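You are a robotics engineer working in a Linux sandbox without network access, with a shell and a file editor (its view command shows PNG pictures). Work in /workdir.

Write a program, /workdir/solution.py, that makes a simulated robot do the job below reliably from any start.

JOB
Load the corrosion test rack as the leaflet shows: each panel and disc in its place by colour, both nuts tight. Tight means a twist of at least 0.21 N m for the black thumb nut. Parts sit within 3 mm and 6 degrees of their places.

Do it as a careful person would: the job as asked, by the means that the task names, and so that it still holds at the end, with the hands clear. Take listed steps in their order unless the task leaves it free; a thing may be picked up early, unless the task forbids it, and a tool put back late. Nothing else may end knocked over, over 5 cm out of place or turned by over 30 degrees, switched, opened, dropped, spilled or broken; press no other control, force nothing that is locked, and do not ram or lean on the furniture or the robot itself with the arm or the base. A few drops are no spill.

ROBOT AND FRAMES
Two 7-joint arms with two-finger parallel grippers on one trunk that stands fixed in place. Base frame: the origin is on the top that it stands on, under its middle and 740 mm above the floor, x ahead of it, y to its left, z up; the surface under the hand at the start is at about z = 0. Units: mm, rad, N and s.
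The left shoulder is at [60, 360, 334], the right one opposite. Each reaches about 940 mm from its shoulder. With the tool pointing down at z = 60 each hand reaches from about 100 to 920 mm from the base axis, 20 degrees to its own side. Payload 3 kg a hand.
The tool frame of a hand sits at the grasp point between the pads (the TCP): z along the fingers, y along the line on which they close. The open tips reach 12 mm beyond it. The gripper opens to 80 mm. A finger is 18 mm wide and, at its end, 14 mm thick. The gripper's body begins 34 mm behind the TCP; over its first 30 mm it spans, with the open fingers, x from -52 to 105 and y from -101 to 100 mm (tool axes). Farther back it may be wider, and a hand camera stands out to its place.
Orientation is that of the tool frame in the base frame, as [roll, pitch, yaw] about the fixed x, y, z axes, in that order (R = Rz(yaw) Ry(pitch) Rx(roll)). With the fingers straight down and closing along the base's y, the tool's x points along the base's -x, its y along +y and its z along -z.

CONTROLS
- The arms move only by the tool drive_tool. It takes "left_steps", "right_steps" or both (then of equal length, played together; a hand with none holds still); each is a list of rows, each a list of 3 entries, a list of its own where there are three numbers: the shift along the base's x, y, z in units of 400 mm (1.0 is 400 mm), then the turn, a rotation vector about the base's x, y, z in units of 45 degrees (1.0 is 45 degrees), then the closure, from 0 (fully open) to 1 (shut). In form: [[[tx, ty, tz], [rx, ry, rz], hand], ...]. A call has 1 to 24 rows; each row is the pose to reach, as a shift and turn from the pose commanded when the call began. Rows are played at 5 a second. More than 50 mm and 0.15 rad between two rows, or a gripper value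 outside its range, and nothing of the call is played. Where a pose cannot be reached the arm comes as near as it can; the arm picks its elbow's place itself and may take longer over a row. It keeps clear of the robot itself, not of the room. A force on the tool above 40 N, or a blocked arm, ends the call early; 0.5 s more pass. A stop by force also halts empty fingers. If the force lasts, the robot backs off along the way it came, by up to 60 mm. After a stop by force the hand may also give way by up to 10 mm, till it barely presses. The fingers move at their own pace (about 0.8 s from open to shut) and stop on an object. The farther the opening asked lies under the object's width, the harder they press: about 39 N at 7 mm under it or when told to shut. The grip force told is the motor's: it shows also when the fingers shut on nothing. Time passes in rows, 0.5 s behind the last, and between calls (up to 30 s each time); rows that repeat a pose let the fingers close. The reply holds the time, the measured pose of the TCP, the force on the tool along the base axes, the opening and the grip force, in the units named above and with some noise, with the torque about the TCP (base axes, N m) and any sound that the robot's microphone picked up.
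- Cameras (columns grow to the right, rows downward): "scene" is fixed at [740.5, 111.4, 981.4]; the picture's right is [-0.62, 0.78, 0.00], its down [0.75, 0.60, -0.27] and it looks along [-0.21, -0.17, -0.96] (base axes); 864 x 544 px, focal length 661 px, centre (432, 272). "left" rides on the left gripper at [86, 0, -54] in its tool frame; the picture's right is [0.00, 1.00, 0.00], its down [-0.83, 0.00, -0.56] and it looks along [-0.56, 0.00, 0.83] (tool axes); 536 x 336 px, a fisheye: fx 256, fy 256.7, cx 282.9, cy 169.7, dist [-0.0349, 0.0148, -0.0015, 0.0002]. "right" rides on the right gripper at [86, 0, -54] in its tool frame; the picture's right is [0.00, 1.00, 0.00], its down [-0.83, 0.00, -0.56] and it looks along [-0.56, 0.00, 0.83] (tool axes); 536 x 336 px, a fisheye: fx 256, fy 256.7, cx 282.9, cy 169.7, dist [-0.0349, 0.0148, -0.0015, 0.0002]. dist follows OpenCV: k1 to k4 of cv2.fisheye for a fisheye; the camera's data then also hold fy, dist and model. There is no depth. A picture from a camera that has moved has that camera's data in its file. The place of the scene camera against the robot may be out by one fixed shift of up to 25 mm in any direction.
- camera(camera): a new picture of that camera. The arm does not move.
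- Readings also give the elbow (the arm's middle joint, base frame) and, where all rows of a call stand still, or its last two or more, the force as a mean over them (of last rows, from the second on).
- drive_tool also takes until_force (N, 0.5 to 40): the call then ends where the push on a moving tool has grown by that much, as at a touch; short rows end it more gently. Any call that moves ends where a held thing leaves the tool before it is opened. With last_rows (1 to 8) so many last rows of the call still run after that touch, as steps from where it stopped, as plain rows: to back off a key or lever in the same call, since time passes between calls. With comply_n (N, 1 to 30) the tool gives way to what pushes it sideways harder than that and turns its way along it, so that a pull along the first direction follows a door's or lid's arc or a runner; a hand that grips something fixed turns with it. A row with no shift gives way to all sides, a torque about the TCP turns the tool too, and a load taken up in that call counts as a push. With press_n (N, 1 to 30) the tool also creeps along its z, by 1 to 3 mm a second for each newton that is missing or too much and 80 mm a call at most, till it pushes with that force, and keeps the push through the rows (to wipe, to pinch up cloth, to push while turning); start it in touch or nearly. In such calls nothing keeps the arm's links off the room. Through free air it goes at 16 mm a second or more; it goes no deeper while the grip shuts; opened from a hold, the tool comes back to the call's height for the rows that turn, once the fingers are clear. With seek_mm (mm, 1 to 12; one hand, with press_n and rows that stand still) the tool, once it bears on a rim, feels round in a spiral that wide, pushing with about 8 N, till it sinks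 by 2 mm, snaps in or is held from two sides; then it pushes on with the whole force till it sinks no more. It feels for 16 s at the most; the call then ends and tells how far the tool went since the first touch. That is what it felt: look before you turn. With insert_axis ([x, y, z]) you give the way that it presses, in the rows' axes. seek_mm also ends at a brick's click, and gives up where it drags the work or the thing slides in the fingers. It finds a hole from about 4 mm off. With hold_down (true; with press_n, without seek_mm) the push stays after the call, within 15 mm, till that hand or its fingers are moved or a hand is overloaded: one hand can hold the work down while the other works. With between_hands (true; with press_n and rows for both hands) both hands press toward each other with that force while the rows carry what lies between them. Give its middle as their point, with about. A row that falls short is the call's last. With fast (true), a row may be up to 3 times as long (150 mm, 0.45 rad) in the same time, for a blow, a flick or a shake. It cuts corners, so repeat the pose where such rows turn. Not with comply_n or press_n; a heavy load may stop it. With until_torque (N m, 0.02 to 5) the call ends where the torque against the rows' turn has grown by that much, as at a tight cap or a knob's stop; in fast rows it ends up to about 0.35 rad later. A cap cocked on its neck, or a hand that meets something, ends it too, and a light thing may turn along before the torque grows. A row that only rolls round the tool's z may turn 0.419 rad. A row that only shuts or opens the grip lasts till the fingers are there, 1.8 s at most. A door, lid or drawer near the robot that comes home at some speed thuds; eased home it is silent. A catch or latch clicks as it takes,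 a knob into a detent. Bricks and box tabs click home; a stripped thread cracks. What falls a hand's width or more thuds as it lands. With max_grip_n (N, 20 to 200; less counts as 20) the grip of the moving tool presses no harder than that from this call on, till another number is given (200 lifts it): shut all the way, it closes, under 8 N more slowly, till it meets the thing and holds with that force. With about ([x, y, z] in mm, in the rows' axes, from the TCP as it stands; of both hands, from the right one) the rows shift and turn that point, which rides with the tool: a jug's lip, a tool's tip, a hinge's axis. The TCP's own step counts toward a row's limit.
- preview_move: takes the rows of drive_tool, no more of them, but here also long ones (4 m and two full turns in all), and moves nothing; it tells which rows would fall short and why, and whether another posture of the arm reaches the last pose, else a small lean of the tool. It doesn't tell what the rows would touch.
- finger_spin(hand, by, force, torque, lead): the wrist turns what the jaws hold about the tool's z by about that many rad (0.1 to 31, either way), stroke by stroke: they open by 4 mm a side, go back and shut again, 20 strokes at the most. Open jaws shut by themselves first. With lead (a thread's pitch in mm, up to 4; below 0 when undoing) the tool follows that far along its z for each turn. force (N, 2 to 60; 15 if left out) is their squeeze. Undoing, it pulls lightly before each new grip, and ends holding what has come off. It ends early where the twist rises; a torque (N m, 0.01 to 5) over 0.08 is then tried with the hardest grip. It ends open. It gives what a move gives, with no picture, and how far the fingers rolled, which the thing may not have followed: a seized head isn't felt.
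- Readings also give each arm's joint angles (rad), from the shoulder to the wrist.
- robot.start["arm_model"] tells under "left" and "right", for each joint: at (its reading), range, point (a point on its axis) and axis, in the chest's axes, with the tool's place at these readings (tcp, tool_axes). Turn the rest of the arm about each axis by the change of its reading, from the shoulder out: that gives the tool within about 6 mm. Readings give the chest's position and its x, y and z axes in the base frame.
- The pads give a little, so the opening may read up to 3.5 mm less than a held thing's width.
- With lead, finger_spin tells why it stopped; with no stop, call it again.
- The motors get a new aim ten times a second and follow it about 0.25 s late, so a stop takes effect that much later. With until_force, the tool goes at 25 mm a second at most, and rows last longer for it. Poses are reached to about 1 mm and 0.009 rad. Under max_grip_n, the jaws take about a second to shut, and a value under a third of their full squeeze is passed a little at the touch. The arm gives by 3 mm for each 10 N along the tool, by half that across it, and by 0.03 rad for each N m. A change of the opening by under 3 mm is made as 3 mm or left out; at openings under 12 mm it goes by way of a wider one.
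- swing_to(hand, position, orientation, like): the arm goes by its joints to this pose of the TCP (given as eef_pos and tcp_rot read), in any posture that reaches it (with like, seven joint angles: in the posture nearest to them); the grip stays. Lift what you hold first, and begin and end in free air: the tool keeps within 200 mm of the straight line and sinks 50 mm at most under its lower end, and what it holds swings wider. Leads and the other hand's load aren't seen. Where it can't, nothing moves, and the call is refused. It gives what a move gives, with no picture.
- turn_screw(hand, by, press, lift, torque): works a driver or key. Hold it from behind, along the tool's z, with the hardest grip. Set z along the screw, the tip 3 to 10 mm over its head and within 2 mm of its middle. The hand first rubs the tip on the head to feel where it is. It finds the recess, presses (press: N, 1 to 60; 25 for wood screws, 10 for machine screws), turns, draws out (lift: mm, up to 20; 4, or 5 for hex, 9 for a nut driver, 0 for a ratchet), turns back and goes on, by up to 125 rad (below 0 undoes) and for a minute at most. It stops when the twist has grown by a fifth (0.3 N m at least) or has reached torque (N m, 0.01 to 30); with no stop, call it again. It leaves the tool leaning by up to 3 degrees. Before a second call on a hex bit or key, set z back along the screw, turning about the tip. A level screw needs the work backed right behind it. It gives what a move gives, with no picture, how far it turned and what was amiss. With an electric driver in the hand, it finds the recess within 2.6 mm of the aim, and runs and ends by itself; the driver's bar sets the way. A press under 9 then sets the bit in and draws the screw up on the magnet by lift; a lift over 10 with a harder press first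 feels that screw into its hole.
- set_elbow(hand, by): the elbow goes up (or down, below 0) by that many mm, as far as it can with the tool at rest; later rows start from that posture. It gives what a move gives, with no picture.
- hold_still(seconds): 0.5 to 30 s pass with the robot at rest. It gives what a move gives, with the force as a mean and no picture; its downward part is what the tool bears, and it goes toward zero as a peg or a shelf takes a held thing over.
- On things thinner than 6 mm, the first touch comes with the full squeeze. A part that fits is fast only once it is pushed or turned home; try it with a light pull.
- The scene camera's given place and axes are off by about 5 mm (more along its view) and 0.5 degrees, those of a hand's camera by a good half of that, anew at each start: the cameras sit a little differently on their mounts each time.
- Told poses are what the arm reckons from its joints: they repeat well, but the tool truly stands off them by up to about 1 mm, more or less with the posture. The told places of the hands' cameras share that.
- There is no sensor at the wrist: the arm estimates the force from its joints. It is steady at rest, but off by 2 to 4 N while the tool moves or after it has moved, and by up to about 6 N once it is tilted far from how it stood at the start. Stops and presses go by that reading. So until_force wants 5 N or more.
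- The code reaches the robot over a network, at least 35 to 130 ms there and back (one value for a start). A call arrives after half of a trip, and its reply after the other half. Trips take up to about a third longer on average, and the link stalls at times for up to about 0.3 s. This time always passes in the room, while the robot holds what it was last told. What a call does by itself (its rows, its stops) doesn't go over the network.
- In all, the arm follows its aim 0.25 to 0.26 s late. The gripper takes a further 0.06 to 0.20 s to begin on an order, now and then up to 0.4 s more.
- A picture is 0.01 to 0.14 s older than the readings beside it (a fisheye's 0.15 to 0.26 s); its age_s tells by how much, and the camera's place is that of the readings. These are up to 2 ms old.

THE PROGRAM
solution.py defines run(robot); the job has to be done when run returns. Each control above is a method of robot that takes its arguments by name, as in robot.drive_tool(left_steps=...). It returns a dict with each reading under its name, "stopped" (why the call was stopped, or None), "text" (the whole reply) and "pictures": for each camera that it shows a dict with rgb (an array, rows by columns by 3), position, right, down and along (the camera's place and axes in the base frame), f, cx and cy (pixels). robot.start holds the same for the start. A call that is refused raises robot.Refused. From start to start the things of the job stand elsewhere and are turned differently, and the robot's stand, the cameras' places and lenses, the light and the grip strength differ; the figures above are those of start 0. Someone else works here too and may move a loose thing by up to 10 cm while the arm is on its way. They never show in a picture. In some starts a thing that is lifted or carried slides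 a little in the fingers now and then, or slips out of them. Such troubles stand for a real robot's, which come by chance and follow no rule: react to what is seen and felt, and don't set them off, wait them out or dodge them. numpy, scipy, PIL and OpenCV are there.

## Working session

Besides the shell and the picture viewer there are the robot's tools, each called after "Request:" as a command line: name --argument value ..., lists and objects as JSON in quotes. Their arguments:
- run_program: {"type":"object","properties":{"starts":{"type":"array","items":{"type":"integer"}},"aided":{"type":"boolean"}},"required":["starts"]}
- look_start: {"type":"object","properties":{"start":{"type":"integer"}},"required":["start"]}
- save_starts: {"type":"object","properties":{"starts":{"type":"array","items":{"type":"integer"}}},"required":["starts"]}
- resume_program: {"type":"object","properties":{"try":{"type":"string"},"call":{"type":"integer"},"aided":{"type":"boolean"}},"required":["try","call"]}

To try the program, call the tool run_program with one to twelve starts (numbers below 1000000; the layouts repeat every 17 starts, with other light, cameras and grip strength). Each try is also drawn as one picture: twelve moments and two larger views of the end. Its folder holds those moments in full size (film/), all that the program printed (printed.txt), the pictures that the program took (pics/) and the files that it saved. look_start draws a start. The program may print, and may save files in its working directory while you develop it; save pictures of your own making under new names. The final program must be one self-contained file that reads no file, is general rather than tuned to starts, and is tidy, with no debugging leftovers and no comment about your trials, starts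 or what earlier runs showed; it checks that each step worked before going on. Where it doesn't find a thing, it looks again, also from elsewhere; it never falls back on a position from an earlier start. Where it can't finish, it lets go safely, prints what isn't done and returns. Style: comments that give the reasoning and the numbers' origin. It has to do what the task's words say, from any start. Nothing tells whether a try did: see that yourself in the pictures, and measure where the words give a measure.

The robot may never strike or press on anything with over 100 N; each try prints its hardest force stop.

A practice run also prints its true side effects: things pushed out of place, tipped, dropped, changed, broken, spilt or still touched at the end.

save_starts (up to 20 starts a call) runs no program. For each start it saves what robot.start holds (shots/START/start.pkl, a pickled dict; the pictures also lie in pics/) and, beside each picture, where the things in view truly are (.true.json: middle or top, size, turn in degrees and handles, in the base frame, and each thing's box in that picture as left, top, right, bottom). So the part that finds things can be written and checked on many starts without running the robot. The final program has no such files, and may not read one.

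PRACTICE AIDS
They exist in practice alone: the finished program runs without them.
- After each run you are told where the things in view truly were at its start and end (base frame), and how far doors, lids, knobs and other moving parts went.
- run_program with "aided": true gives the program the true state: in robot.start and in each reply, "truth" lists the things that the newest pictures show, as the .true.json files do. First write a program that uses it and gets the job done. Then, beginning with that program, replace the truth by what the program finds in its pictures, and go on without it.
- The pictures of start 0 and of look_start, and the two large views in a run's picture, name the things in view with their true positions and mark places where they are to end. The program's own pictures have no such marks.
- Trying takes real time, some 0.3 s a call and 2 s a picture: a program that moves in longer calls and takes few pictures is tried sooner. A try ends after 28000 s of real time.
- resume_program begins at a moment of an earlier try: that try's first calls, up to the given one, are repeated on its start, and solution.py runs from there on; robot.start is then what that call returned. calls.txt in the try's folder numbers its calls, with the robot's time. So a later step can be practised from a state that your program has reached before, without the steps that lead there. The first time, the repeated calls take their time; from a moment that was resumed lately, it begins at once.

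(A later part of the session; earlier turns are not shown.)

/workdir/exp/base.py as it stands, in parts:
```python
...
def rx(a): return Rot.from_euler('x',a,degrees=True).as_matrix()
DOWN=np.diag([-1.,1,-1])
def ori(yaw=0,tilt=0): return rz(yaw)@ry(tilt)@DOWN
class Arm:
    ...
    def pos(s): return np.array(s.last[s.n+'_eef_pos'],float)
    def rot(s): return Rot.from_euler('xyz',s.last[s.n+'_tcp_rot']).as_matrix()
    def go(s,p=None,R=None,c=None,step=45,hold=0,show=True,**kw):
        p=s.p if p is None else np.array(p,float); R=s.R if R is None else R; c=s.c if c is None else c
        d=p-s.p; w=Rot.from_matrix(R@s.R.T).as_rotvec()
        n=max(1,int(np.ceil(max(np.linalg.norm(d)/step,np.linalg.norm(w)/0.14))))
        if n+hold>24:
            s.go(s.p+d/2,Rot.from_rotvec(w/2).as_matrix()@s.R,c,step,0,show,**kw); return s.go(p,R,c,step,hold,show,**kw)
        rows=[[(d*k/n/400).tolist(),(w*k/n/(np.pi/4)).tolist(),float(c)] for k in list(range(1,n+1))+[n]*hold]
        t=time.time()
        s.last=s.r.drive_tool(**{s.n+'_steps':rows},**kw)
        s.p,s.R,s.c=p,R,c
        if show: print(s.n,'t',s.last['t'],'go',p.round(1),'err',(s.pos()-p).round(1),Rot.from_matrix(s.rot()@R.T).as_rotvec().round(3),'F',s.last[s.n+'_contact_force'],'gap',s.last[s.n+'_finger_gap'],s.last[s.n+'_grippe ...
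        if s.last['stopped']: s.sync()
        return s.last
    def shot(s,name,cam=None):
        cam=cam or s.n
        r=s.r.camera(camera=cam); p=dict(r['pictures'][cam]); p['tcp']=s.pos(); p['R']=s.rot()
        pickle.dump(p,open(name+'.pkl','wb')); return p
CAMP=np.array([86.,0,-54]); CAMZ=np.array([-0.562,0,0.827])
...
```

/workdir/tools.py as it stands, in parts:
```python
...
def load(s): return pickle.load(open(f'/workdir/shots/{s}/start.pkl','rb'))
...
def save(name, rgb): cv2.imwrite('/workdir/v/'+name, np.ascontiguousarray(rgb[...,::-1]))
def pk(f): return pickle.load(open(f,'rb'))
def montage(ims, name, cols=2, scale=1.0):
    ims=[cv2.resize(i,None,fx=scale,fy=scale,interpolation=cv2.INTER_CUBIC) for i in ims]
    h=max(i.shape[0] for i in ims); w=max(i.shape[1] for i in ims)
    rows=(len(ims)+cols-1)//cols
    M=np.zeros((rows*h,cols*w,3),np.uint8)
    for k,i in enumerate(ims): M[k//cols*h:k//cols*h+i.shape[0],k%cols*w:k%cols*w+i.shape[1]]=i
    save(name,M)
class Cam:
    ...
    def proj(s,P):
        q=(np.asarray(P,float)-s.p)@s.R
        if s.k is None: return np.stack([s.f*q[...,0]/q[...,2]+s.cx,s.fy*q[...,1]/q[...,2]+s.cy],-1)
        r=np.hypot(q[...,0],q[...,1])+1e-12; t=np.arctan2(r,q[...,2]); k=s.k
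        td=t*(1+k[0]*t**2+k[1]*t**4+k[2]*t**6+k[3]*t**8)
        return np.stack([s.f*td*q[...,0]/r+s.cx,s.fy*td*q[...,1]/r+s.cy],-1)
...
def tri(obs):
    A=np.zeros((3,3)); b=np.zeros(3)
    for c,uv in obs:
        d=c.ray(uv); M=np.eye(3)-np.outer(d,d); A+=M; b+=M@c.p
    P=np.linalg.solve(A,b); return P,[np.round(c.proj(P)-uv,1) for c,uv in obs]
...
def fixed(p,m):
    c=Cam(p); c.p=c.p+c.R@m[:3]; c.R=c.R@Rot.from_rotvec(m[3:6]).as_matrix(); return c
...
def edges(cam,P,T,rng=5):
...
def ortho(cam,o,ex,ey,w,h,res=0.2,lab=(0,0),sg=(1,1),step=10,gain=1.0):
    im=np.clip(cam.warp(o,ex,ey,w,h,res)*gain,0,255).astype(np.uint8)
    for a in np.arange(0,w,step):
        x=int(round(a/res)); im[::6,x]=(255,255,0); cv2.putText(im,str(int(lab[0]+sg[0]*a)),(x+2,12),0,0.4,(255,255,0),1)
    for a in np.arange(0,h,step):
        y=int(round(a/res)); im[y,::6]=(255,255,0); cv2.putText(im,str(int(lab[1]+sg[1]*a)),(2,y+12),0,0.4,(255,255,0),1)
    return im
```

View /workdir/v/a.png

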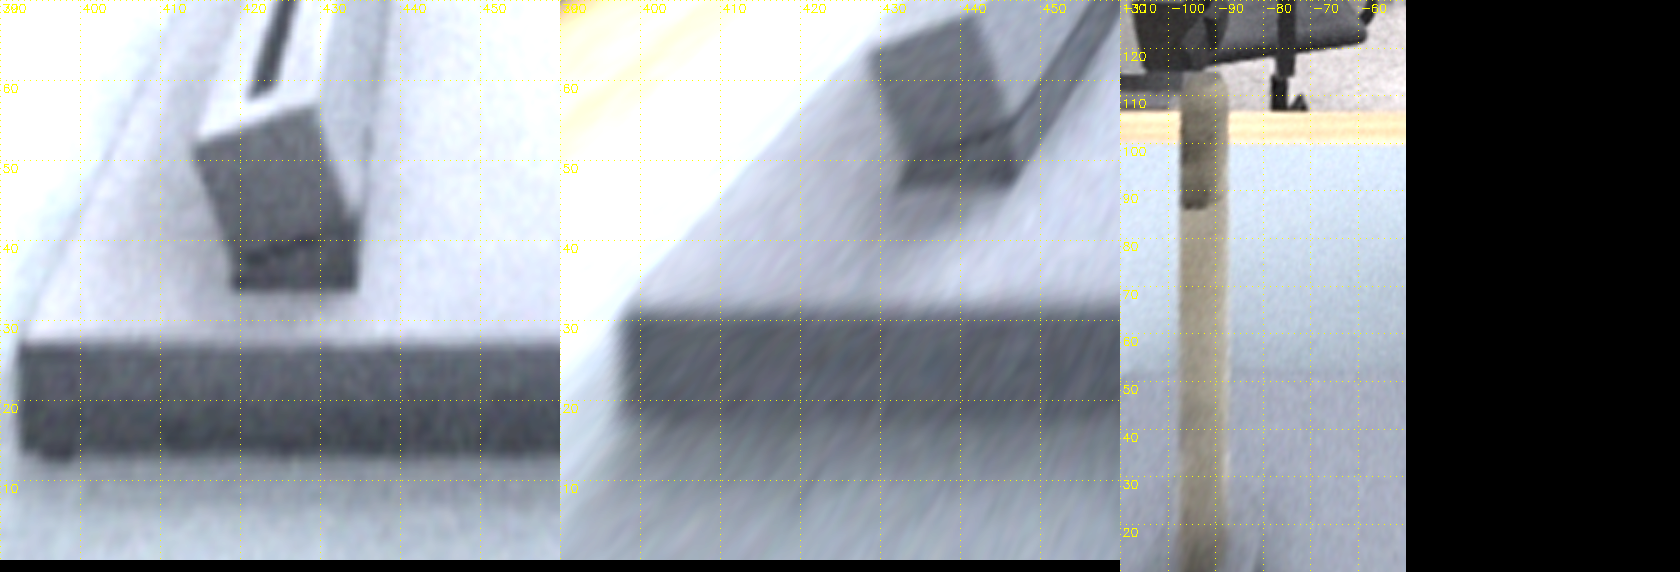

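```bash
cd /workdir; sed -n 18,26p runs/004_start0/printed.txt | cut -c1-200; python3 -c "
from tools import *
D='runs/004_start0/'
a=load(0)['pictures']['scene']['rgb']; b=pk(D+'scene.pkl')['rgb']
montage([a[140:400,360:660],b[140:400,360:660],(a[140:400,360:660]//2+b[140:400,360:660]//2)],'a.png',3,1.6)
"
```

```text
right t 37.3 go [520.  -91.8 140.4] err [ 0.2  0.6 -0.2] [-0.    -0.001 -0.001] F [-1.3, 1.4, -2.1] gap 80.0 0.0 stop None [] 2.0
right t 38.8 go [ 450.  -178.2  130. ] err [-0.2  0.1 -0.4] [ 0.001 -0.001 -0.001] F [-1.9, 1.4, -2.2] gap 80.0 0.1 stop None [] 0.9
right t 40.6 go [500.   -6.7 144.3] err [ 0.1 -0.4  0.3] [-0.001 -0.001 -0.005] F [-0.9, 1.6, -3.4] gap 80.0 0.1 stop None [] 1.2
right t 43.9 go [493.3   0.  144.3] err [ 0.4 -0.1 -0.3] [-0.002 -0.002 -0.001] F [-1.7, 1.2, -1.8] gap 80.0 0.0 stop None [] 2.5
right t 45.5 go [511.1 -50.  131.6] err [ 0.4  0.  -0.7] [0.001 0.004 0.001] F [-0.7, -0.4, -2.3] gap 80.0 0.0 stop None [] 1.7
right t 47.4 go [519.1  90.  131.5] err [-0.6  0.  -0.2] [ 0.004  0.003 -0.001] F [-1.0, 0.8, -1.6] gap 80.0 0.1 stop None [] 1.2
right t 48.8 go [470.4   0.  131.1] err [ 2.2 11.8 10.2] [ 0.009 -0.019  0.016] F [7.6, 32.2, 12.0] gap 76.3 0.1 stop None [] 2.9
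right t 49.8 go [ 520. -100.  180.] err [-47.1 109.  -36.6] [0.003 0.555 0.021] F [-2.5, 0.6, -3.4] gap 75.4 0.0 stop stopped in row 2 (right hand): the force on the tool passed its limit at 45 N (the
right t 52.1 go [ 609.2 -242.    53. ] err [-0.8  0.1  0.1] [-0.001 -0.002 -0.006] F [-2.1, 1.9, -1.3] gap 80.0 0.1 stop None [] 1.8
```

View /workdir/v/a.png

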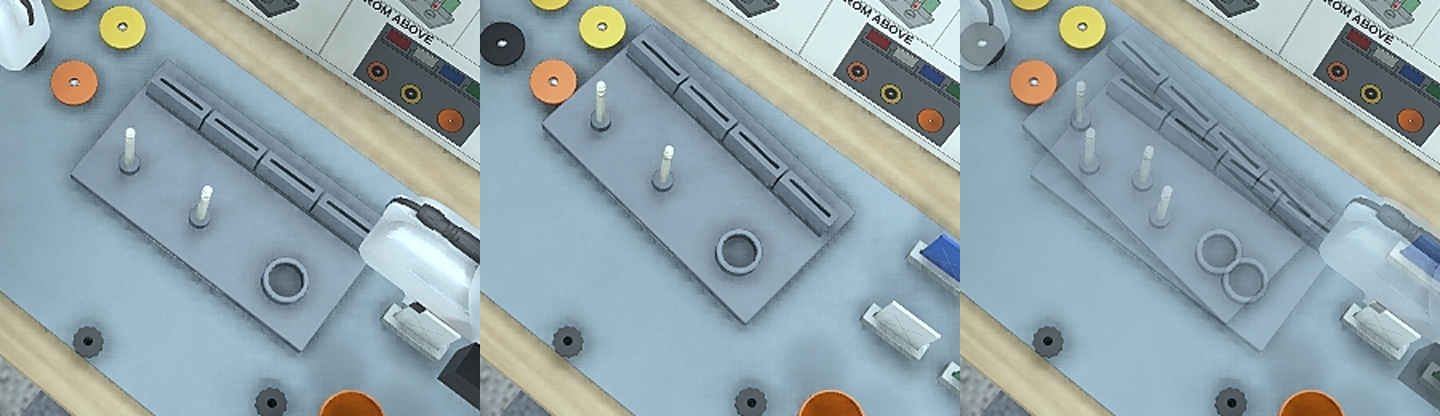

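```bash
cd /workdir; cat > fit_rack.py <<'E'
from tools import *
D='runs/004_start0/'; x=np.load('calR0.npy')
C={k:fixed(pk(D+f'rack{k}.pkl'),x) for k in range(9)}
def un(k,X,Y): return C[k],np.array([535-(X-k%3*536),335-(Y-k//3*336)],float)
print('socket',tri([un(0,389,206),un(2,1393,283),un(8,1322,859),un(6,139,835)]))
print('slot2',tri([un(1,851,157),un(5,1225,522),un(6,290,945),un(2,1209,171)]))
print('slot4',tri([un(2,1399,156),un(6,108,931),un(8,1302,986)]))
a=ortho(C[4],[400,-115,60],[1,0,0],[0,0,-1],50,50,0.1,(400,60),(1,-1),gain=1.6)
b=ortho(C[3],[400,-115,60],[1,0,0],[0,0,-1],50,50,0.1,(400,60),(1,-1),gain=1.6)
c=ortho(C[7],[499,-110,130],[0,1,0],[0,0,-1],60,120,0.24,(-110,130),(1,-1),gain=1.3)
d=ortho(C[1],[400,-120,46],[0,1,0],[1,0,0],130,40,0.1,(-120,400),(1,1),gain=1.5)
e=ortho(C[2],[400,10,46],[0,1,0],[1,0,0],130,40,0.1,(10,400),(1,1),gain=1.5)
top=np.hstack([a,b,c[:500]]); top=np.pad(top,((0,0),(0,1300-top.shape[1]),(0,0)))
save('a.png',np.vstack([top,d,e]))
E
python3 fit_rack.py
```

```text
socket (array([499.35888185,  94.0411675 ,  38.50736744]), [array([ 0.2, -0.8]), array([ 0.1, -0.7]), array([-1.1, -2.1]), array([1.4, 0.8])])
slot2 (array([419.42134311, -21.2625409 ,  42.68027287]), [array([ 0.7, -3.6]), array([5.7, 1.1]), array([ 0.8, -0.4]), array([-0.2, -3.4])])
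slot4 (array([419.98118595, 105.46309086,  46.93966773]), [array([ 1.2, -2.3]), array([ 2. , -1.2]), array([-0.7, -0.1])])
```

View /workdir/v/a.png

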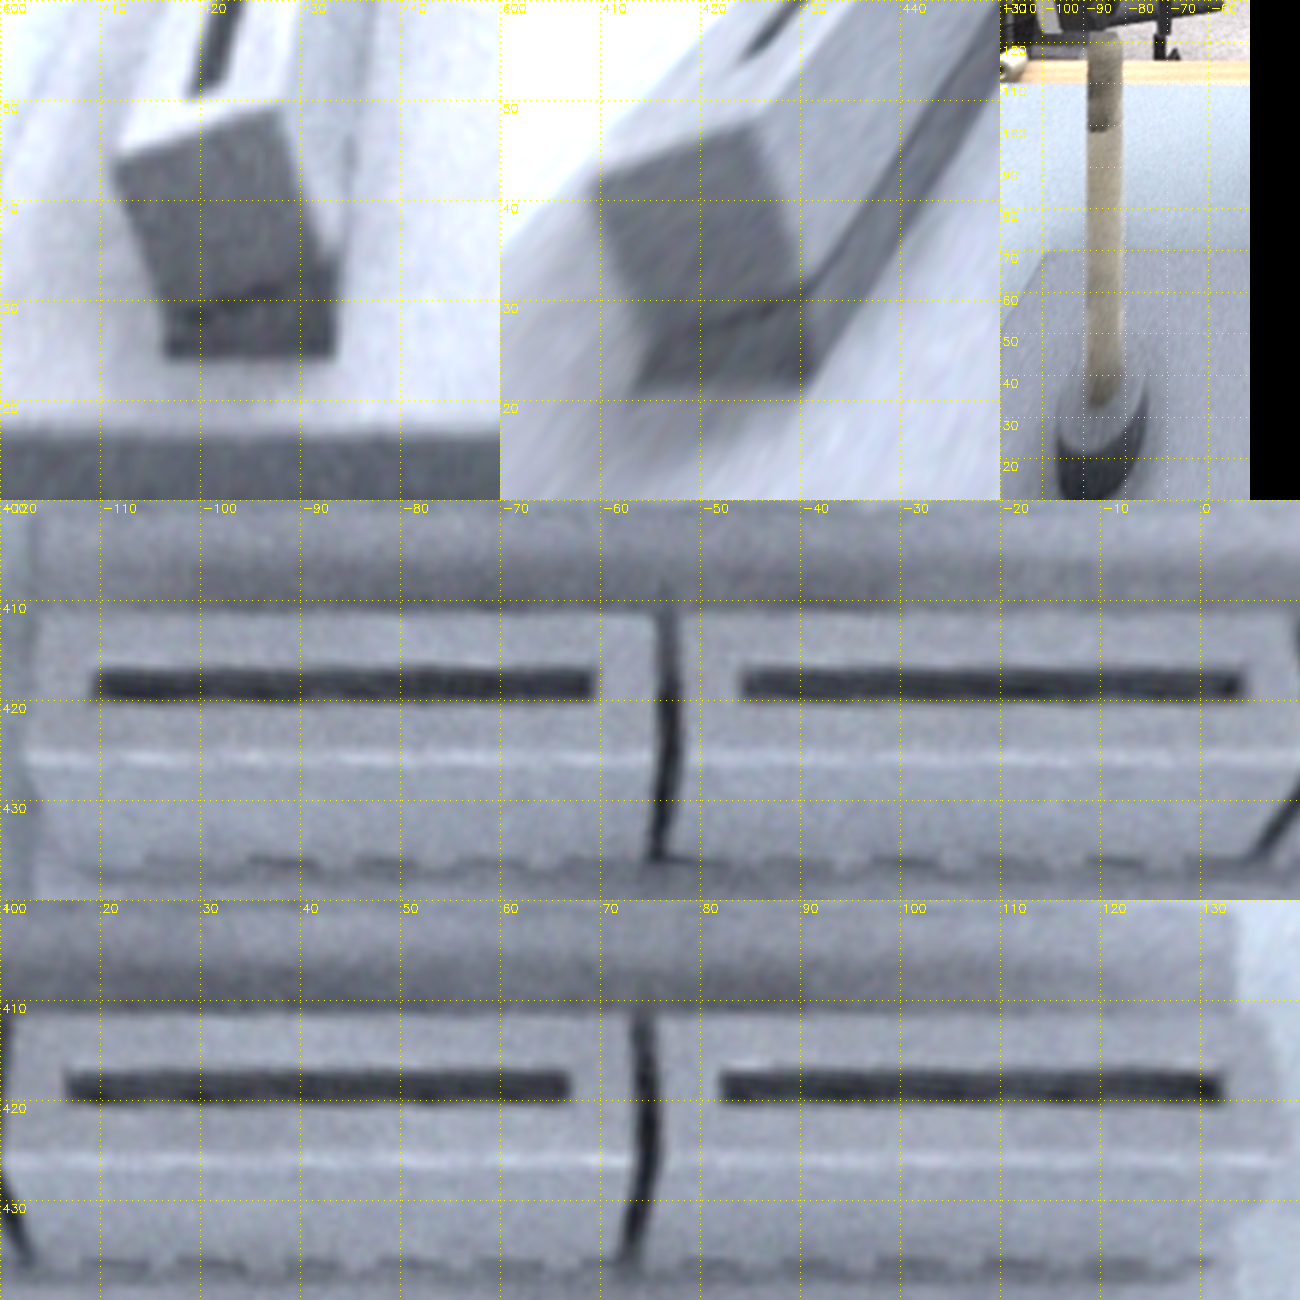

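```bash
cd /workdir; cat > m2.py <<'E'
from tools import *
D='runs/004_start0/'
# calibrate left camera on panels
P={k:pk(D+k+'.pkl') for k in ['pan0','pan1','pan2','pan3']}
x=np.zeros(6)
cs=[(385,300),(385,215),(460,300),(460,215)]
def model(cam,c):
    s=np.sign(cam.p[0]-c[0]); t=np.linspace(-0.8,0.8,9)
    top=np.stack([c[0]-s*1.5+0*t,c[1]+24*t,88+0*t],1); Ps=[top]; Ts=[np.tile([0,1.,0],(9,1))]
    for sy in (-1,1):
        near=np.sign(cam.p[1]-c[1]-24*sy)==sy
        Ps.append(np.stack([c[0]+(-s if near else s)*1.5+0*t,c[1]+24*sy+0*t,60+28*t],1)); Ts.append(np.tile([0,0,1.],(9,1)))
    return np.vstack(Ps),np.vstack(Ts)
for it in range(6):
    obs=[]
    for k in P:
        cam=fixed(P[k],x)
        for c in cs[:3]:
            p,t=model(cam,c); e,n,ok=edges(cam,p,t,6 if it<3 else 2); obs.append((k,p,e,n,ok))
    def res(x): return np.concatenate([((fixed(P[k],x).proj(p)-e)*n).sum(1)[ok] for k,p,e,n,ok in obs])
    s=least_squares(res,x,loss='cauchy',f_scale=0.5); x=s.x
print(x[:3].round(2),np.degrees(x[3:6]).round(3),np.median(abs(s.fun)).round(3)); np.save('calL0.npy',x)
C={k:fixed(pk(D+f'fun{k}.pkl'),x) for k in range(5)}
def un(k,X,Y): i=k+4; return C[k],np.array([535-(60+(X-i%3*494)/1.3),335-(Y-i//3*390)/1.3],float)
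F=tri([un(0,749,520),un(1,1297,543),un(2,295,973),un(3,789,1047),un(4,1200,1002)]); print(F)
T=tri([un(0,832,616),un(1,1208,583),un(2,173,916),un(3,650,947),un(4,1222,888)]); print(T)
def side(cam,c,w,h,res,gain=1):
    d=np.array([*(np.array(c[:2])-cam.p[:2]),0]); d/=np.linalg.norm(d); ex=np.cross(d,[0,0,1])
    return ortho(cam,np.array([c[0],c[1],h])-ex*w/2,ex,[0,0,-1],w,h,res,(-w/2,h),(1,-1),gain=gain)
a=side(C[2],F[0],80,110,0.2); b=side(C[2],T[0],40,110,0.2)
xr=np.load('calR0.npy'); N={k:fixed(pk(D+f'nut{k}.pkl'),xr) for k in range(3)}
def un2(k,X,Y): i=k+3; return N[k],np.array([535-(110+(X-i%3*493)/1.7),335-(20+(Y-i//3*476)/1.7)],float)
Nn=tri([un2(0,147,702),un2(1,709,656),un2(2,1147,713)]); print(Nn)
c=side(N[1],Nn[0],40,40,0.073,2.2)
pad=pk(D+'fun2.pkl')['rgb'][::-1,::-1]; d=cv2.resize(np.clip(pad[0:130,70:190]*1.8,0,255).astype(np.uint8),None,fx=4.2,fy=4.2,interpolation=cv2.INTER_CUBIC)
e=ortho(N[2],[Nn[0][0]-20,Nn[0][1]-20,Nn[0][2]],[0,1,0],[1,0,0],40,40,0.073,(-20,-20),(1,1),gain=2.2)
f=ortho(C[3],[F[0][0]-40,F[0][1]-40,F[0][2]],[0,1,0],[1,0,0],80,80,0.146,(-40,-40),(1,1),gain=1)
montage([np.hstack([a,b]),c,d,e,f],'a.png',3,0.85)
E
python3 m2.py
```

```text
[-0.42 -0.49 -2.54] [-0.507  1.012  1.192] 0.585
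(array([573.68222253, 210.3091171 ,  83.3938247 ]), [array([ 0.7, -1.4]), array([-0.6,  0.3]), array([0.3, 0.3]), array([-0.9,  0. ]), array([1.3, 0.7])])
(array([623.3256311 , 279.1748624 ,  98.08794314]), [array([1.3, 1.7]), array([2.3, 0.8]), array([ 1. , -1.1]), array([0.5, 0.7]), array([ 0.9, -0.6])])
(array([652.25274713, -11.35091361,  23.70483293]), [array([0.9, 1.2]), array([ 0.5, -0.7]), array([-0.7, -0.2])])
```

View /workdir/v/a.png

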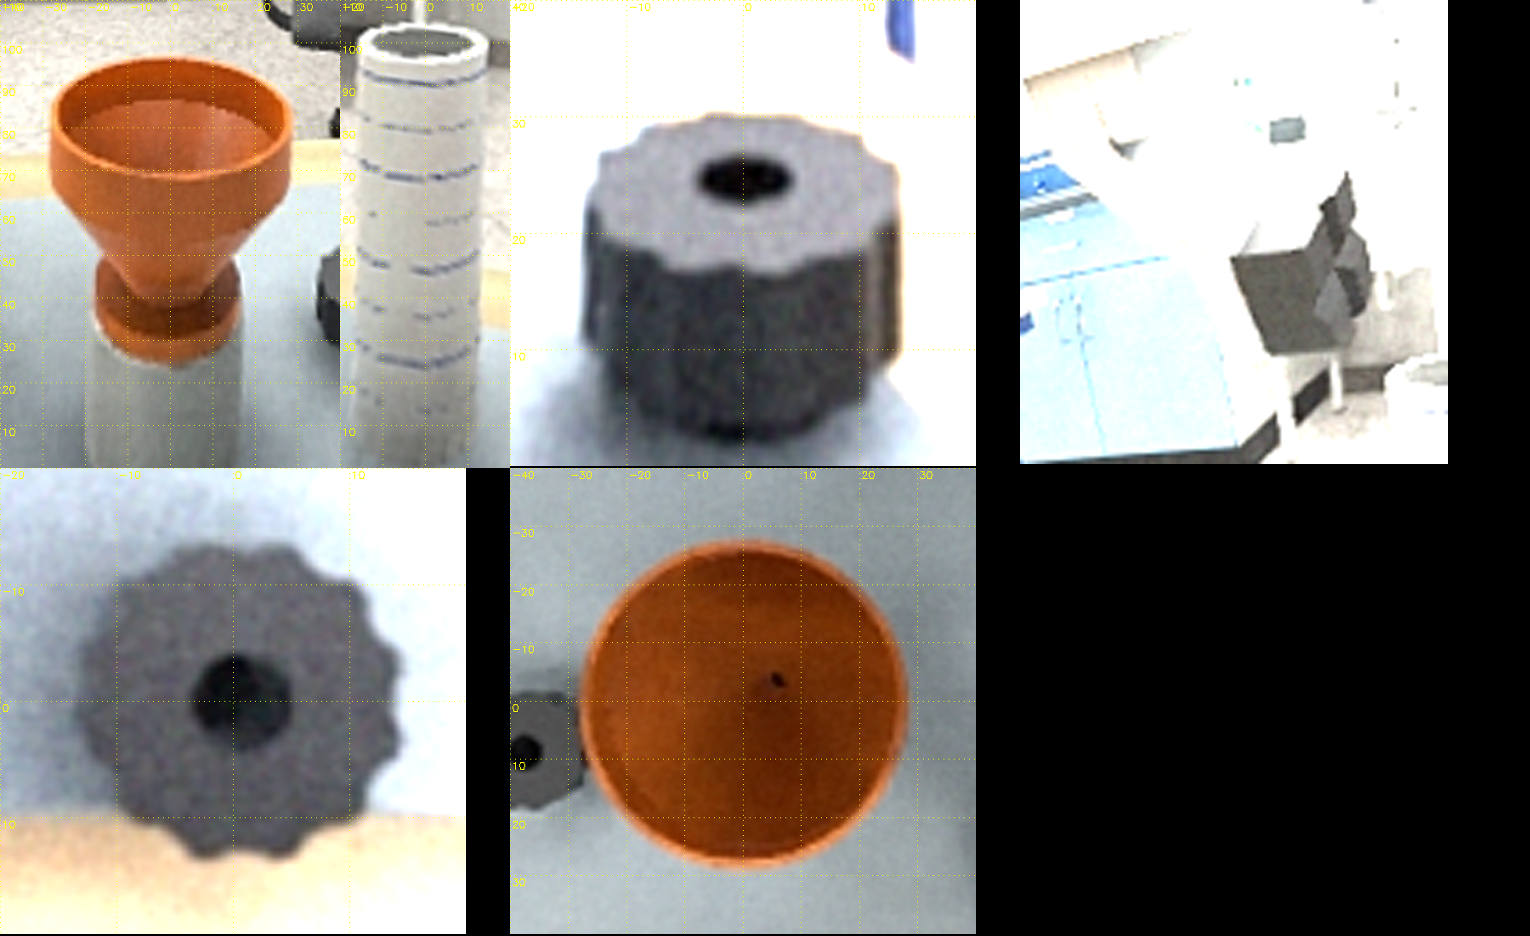

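```bash
cd /workdir
cat > exp/e3.py <<'E'
def run(robot):
    R=Arm(robot,'right'); L=Arm(robot,'left')
    R.go([500,-300,330])
    # left tool points along -y, x up
    RL=np.array([[0,0,1.],[0,0,0],[0,0,0]])
    RL=rx(-60)@DOWN
    L.go([500,100,330],RL,hold=2)
    print(L.rot().round(3),L.pos())
    P=L.pos(); pickle.dump((L.pos(),L.rot()),open('left.pkl','wb'))
    def at(name,R_,dist,off=(0,0,0)):
        p=P+off-R_@(CAMP+CAMZ*dist); R.go(p,R_,hold=1); R.shot(name)
    at('g0',ori(90,-56),190)
    at('g1',ori(90,-90),190)
    at('g2',ori(90,-30),190)
    at('g3',ori(50,-56),220,(0,20,0))
    R.go([450,-200,330])
    L.go([560,100,330],DOWN,hold=2)
    P=L.pos(); pickle.dump((L.pos(),L.rot()),open('left2.pkl','wb'))
    at('g4',ori(90,-56),300,(0,0,60))
    at('g5',ori(90,-70),200,(0,0,0))
    R.go([450,-200,330])
    L.go([560,100,330],ori(-90),hold=2)
    P=L.pos(); pickle.dump((L.pos(),L.rot()),open('left3.pkl','wb'))
    at('g6',ori(90,-56),300,(0,0,60))
    at('g7',ori(90,-56),190,(0,0,0))
    L.go(c=1,hold=4); R.shot('g8'); L.shot('own_shut')
    L.go(c=0.75,hold=4); R.shot('g9'); L.shot('own_20')
E
cat exp/base.py exp/e3.py > solution.py
```

```text
(no output)
```

Request:
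run_program --starts '[0]'

```text
start 0: the program ran to its end; ended at 35 s after 28 calls; force stops 0; side effects: none; picture: runs/005_start0/film.png
truly, at the start (base frame, mm): steel disc middle [465.0, -246.0, 20.0], turned 90.0 degrees; nylon spacer middle [400.0, -403.0, 8.0], turned -45.0 degrees; copper disc middle [390.0, -312.0, 20.0], turned 90.0 degrees; nylon spacer middle [548.0, -297.0, 16.0], turned -133.0 degrees; brass disc middle [390.0, -180.0, 20.0], turned 90.0 degrees; nylon spacer middle [651.0, -318.0, 16.0], turned -135.0 degrees; steel disc middle [465.0, -312.0, 20.0], turned 90.0 degrees; nylon spacer middle [579.0, -349.0, 16.0], turned -101.0 degrees; copper disc middle [465.0, -180.0, 20.0], turned 90.0 degrees; nylon spacer middle [684.0, -247.0, 9.0], turned -86.0 degrees; brass disc middle [390.0, -246.0, 20.0], turned 90.0 degrees; nylon spacer middle [585.0, -242.0, 16.0], turned 155.0 degrees; red scribed panel middle [385.0, 300.0, 48.0], turned 90.0 degrees; white scribed panel middle [460.0, 215.0, 48.0], turned 90.0 degrees; blue scribed panel middle [385.0, 215.0, 48.0], turned 90.0 degrees; green scribed panel middle [460.0, 300.0, 48.0], turned 90.0 degrees
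truly, at the end (base frame, mm): steel disc middle [465.0, -246.0, 20.0], turned 90.0 degrees; copper disc middle [390.0, -312.0, 20.0], turned 90.0 degrees; nylon spacer middle [548.0, -297.0, 16.0], turned -133.0 degrees; brass disc middle [390.0, -180.0, 20.0], turned 90.0 degrees; nylon spacer middle [651.0, -318.0, 16.0], turned -135.0 degrees; nylon spacer middle [579.0, -349.0, 16.0], turned -101.0 degrees; copper disc middle [465.0, -180.0, 20.0], turned 90.0 degrees; nylon spacer middle [684.0, -247.0, 9.0], turned -86.0 degrees; brass disc middle [390.0, -246.0, 20.0], turned 90.0 degrees; nylon spacer middle [585.0, -242.0, 16.0], turned 155.0 degrees; red scribed panel middle [385.0, 300.0, 48.0], turned 90.0 degrees; white scribed panel middle [460.0, 215.0, 48.0], turned 90.0 degrees; blue scribed panel middle [385.0, 215.0, 48.0], turned 90.0 degrees; green scribed panel middle [460.0, 300.0, 48.0], turned 90.0 degrees; collector tube middle [624.0, 280.0, 53.0], turned 149.0 degrees; fog funnel middle [575.0, 210.0, 48.0], turned 90.0 degrees
right t 1.2 go [ 500. -300.  330.] err [ 0.1 -0.3 -0.8] [ 0.004 -0.003  0.   ] F [-0.7, 0.1, -0.6] gap 80.0 0.1 stop None [] 1.1
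left t 3.8 go [500. 100. 330.] err [ 0.1  0.  -0.5] [ 0.002 -0.002 -0.002] F [0.6, 0.6, -3.9] gap 80.0 0.0 stop None [] 2.1
[[-1.     0.003 -0.   ]
 [ 0.002  0.501 -0.865]
 [-0.002 -0.865 -0.501]] [500.1 100.  329.5]
right t 7.1 go [500.1   2.9 369.9] err [0.  0.2 0.2] [ 0.004 -0.001  0.   ] F [0.3, 0.2, -2.3] gap 80.0 0.1 stop None [] 2.7
right t 9.0 go [500.1  -3.1 308.7] err [ 0.3 -0.3  0.1] [ 0.005 -0.001  0.004] F [-0.7, 0.3, -1.2] gap 80.0 0.2 stop None [] 1.4
right t 11.5 go [500.1  30.4 408.4] err [-0.1  0.1  0.7] [-0.002 -0.001  0.004] F [-0.4, 0.4, -2.8] gap 80.0 0.1 stop None [] 1.8
right t 14.5 go [418.4  22.6 369.8] err [ 0.   0.4 -0. ] [ 0.001  0.004 -0.002] F [-0.1, -0.1, -0.6] gap 80.0 0.1 stop None [] 2.3
right t 16.4 go [ 450. -200.  330.] err [-0.3 -0.6 -0.1] [0.003 0.    0.003] F [-1.3, 1.1, -1.6] gap 80.0 0.1 stop None [] 1.4
left t 18.9 go [560. 100. 330.] err [ 0.1 -0.4  0. ] [ 0.002  0.002 -0.002] F [-0.8, -1.0, -0.2] gap 80.0 0.0 stop None [] 1.9
right t 20.7 go [ 560.1 -107.5  430.1] err [0.4 0.4 0.2] [-0.003 -0.002  0.008] F [0.9, 0.5, -0.9] gap 80.0 0.1 stop None [] 1.5
right t 22.1 go [560.1 -14.1 343.3] err [0.2 0.3 0.1] [ 0.002 -0.001  0.004] F [0.7, -0.1, -0.5] gap 80.0 0.0 stop None [] 1.1
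right t 24.0 go [ 450. -200.  330.] err [-0.2  0.1 -0.1] [ 0.002 -0.001  0.   ] F [0.0, 1.6, -2.7] gap 80.0 0.1 stop None [] 1.3
left t 27.4 go [560. 100. 330.] err [0.1 0.3 0.2] [-0.002  0.     0.   ] F [0.5, -0.3, -0.8] gap 80.0 0.0 stop None [] 2.5
right t 29.1 go [ 560.1 -106.8  430.3] err [-0.1  0.5  0.2] [-0.     0.     0.003] F [-0.4, -0.9, -1.6] gap 80.0 0.1 stop None [] 1.5
right t 30.6 go [560.1   3.2 370.6] err [-0.2  0.1 -0.1] [-0.    -0.001  0.003] F [0.0, 0.7, -0.9] gap 80.0 0.0 stop None [] 1.1
left t 32.9 go [560. 100. 330.] err [ 0.2 -0.5  0.2] [-0.002  0.     0.   ] F [0.6, -0.2, -1.0] gap 0.0 28.7 stop None [] 1.6
left t 34.9 go [560. 100. 330.] err [ 0.2 -0.5  0.2] [-0.002  0.     0.   ] F [0.5, -0.1, -0.9] gap 20.0 0.0 stop None [] 1.2
```

```bash
cd /workdir; python3 -c "
from tools import *
D='runs/005_start0/'; x=np.load('calR0.npy')
C={k:fixed(pk(D+f'g{k}.pkl'),x) for k in range(10)}
def tv(k,f,plane,w,h,res,z0,c=0,gain=1.3,step=10):
    p,R=pk(D+f+'.pkl'); cam=C[k]
    ex=R[:,0] if plane=='xz' else R[:,1]; n=R[:,1] if plane=='xz' else R[:,0]
    return ortho(cam,p+n*c-ex*w/2+R[:,2]*z0,ex,R[:,2],w,h,res,(-w/2,z0),(1,1),gain=gain,step=step)
p,R=pk(D+'left.pkl')
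a=ortho(C[0],p+R[:,2]*10-R[:,1]*70-R[:,0]*20,R[:,1],R[:,0],140,40,0.12,(-70,-20),gain=1.6)
b=tv(7,'left3','yz',140,70,0.12,-50,c=-9 if 0 else 9)
save('a.png',np.vstack([a,b]))
montage([tv(4,'left2','xz',320,300,0.6,-260,0,1,20),tv(6,'left3','yz',320,300,0.6,-260,0,1,20),C[0].rgb[::-1,::-1],C[3].rgb[::-1,::-1],pk(D+'own_shut.pkl')['rgb'][::-1,::-1],pk(D+'own_20.pkl')['rgb'][::-1,::-1]][:2],'b.png',2)
montage([C[0].rgb[::-1,::-1],C[3].rgb[::-1,::-1],pk(D+'own_shut.pkl')['rgb'][::-1,::-1],pk(D+'own_20.pkl')['rgb'][::-1,::-1]],'c.png',2)
"
```

```text
(no output)
```

View /workdir/v/a.png

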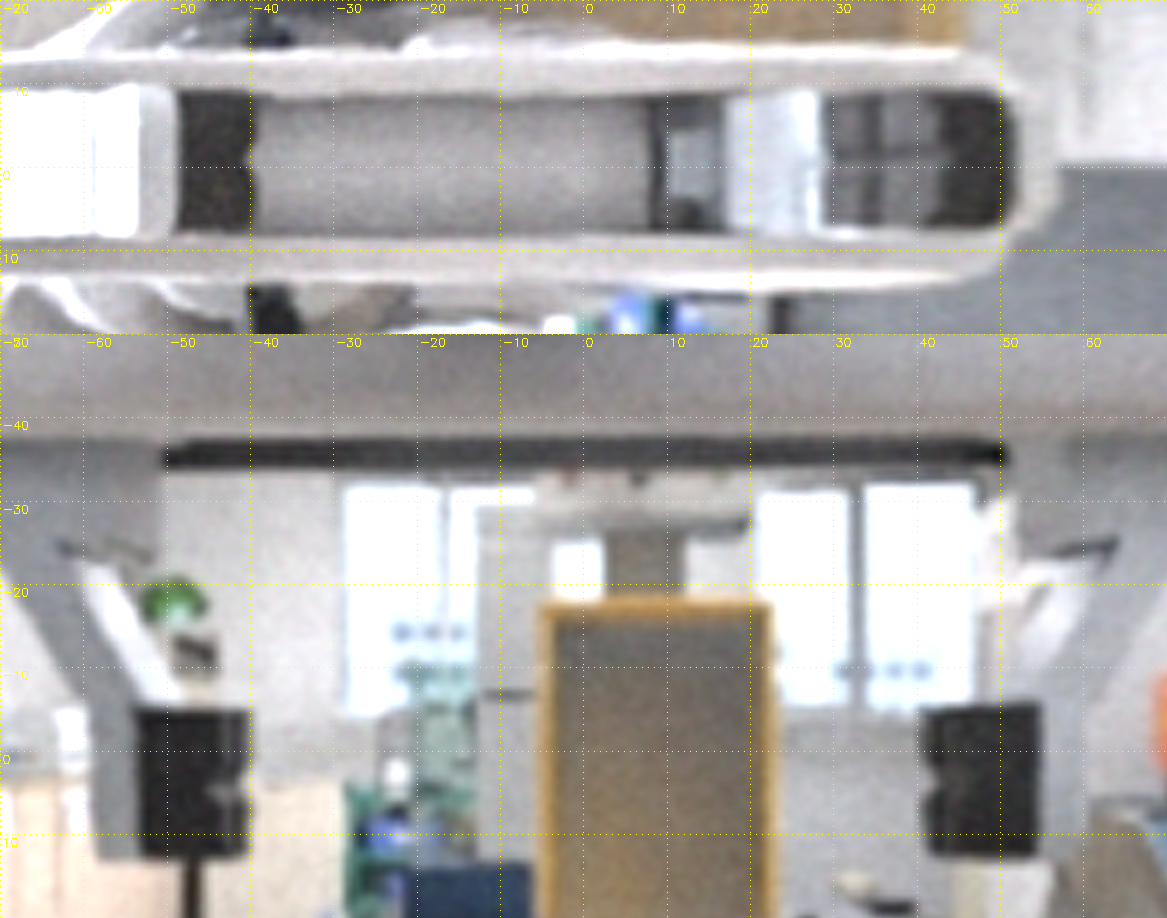

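View /workdir/v/b.png

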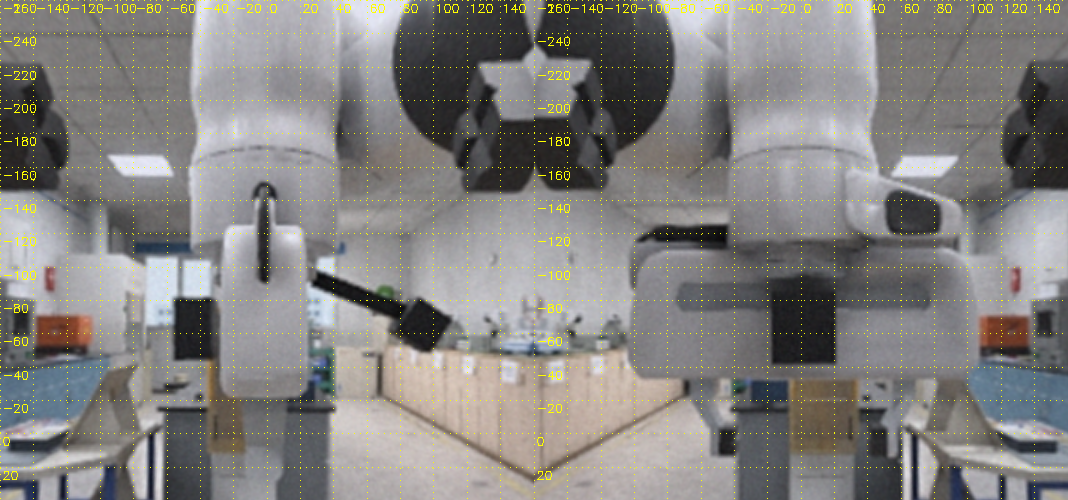

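View /workdir/v/c.png

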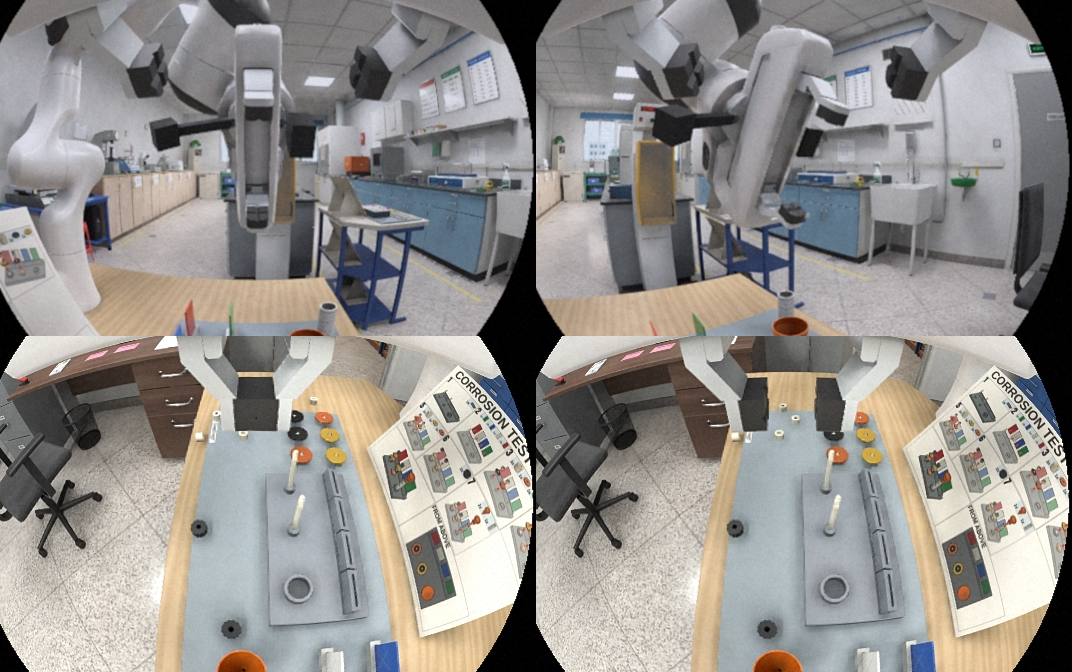

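```bash
cd /workdir
cat > exp/e4.py <<'E'
def run(robot):
    R=Arm(robot,'right'); L=Arm(robot,'left')
    pickle.dump(robot.start.get('truth'),open('truth.pkl','wb'))
    R.go([450,-400,400],ori(0,20),hold=1); L.go([400,230,400],ori(0,20),hold=1)
    R.shot('r0'); L.shot('l0')
    R.go([650,-250,340],ori(0,15),hold=1); L.go([600,250,340],ori(0,15),hold=1)
    R.shot('r1'); L.shot('l1')
    R.shot('scene','scene')
E
cat exp/base.py exp/e4.py | sed 's/if show: print/if 0: print/' > solution.py
```

```text
(no output)
```

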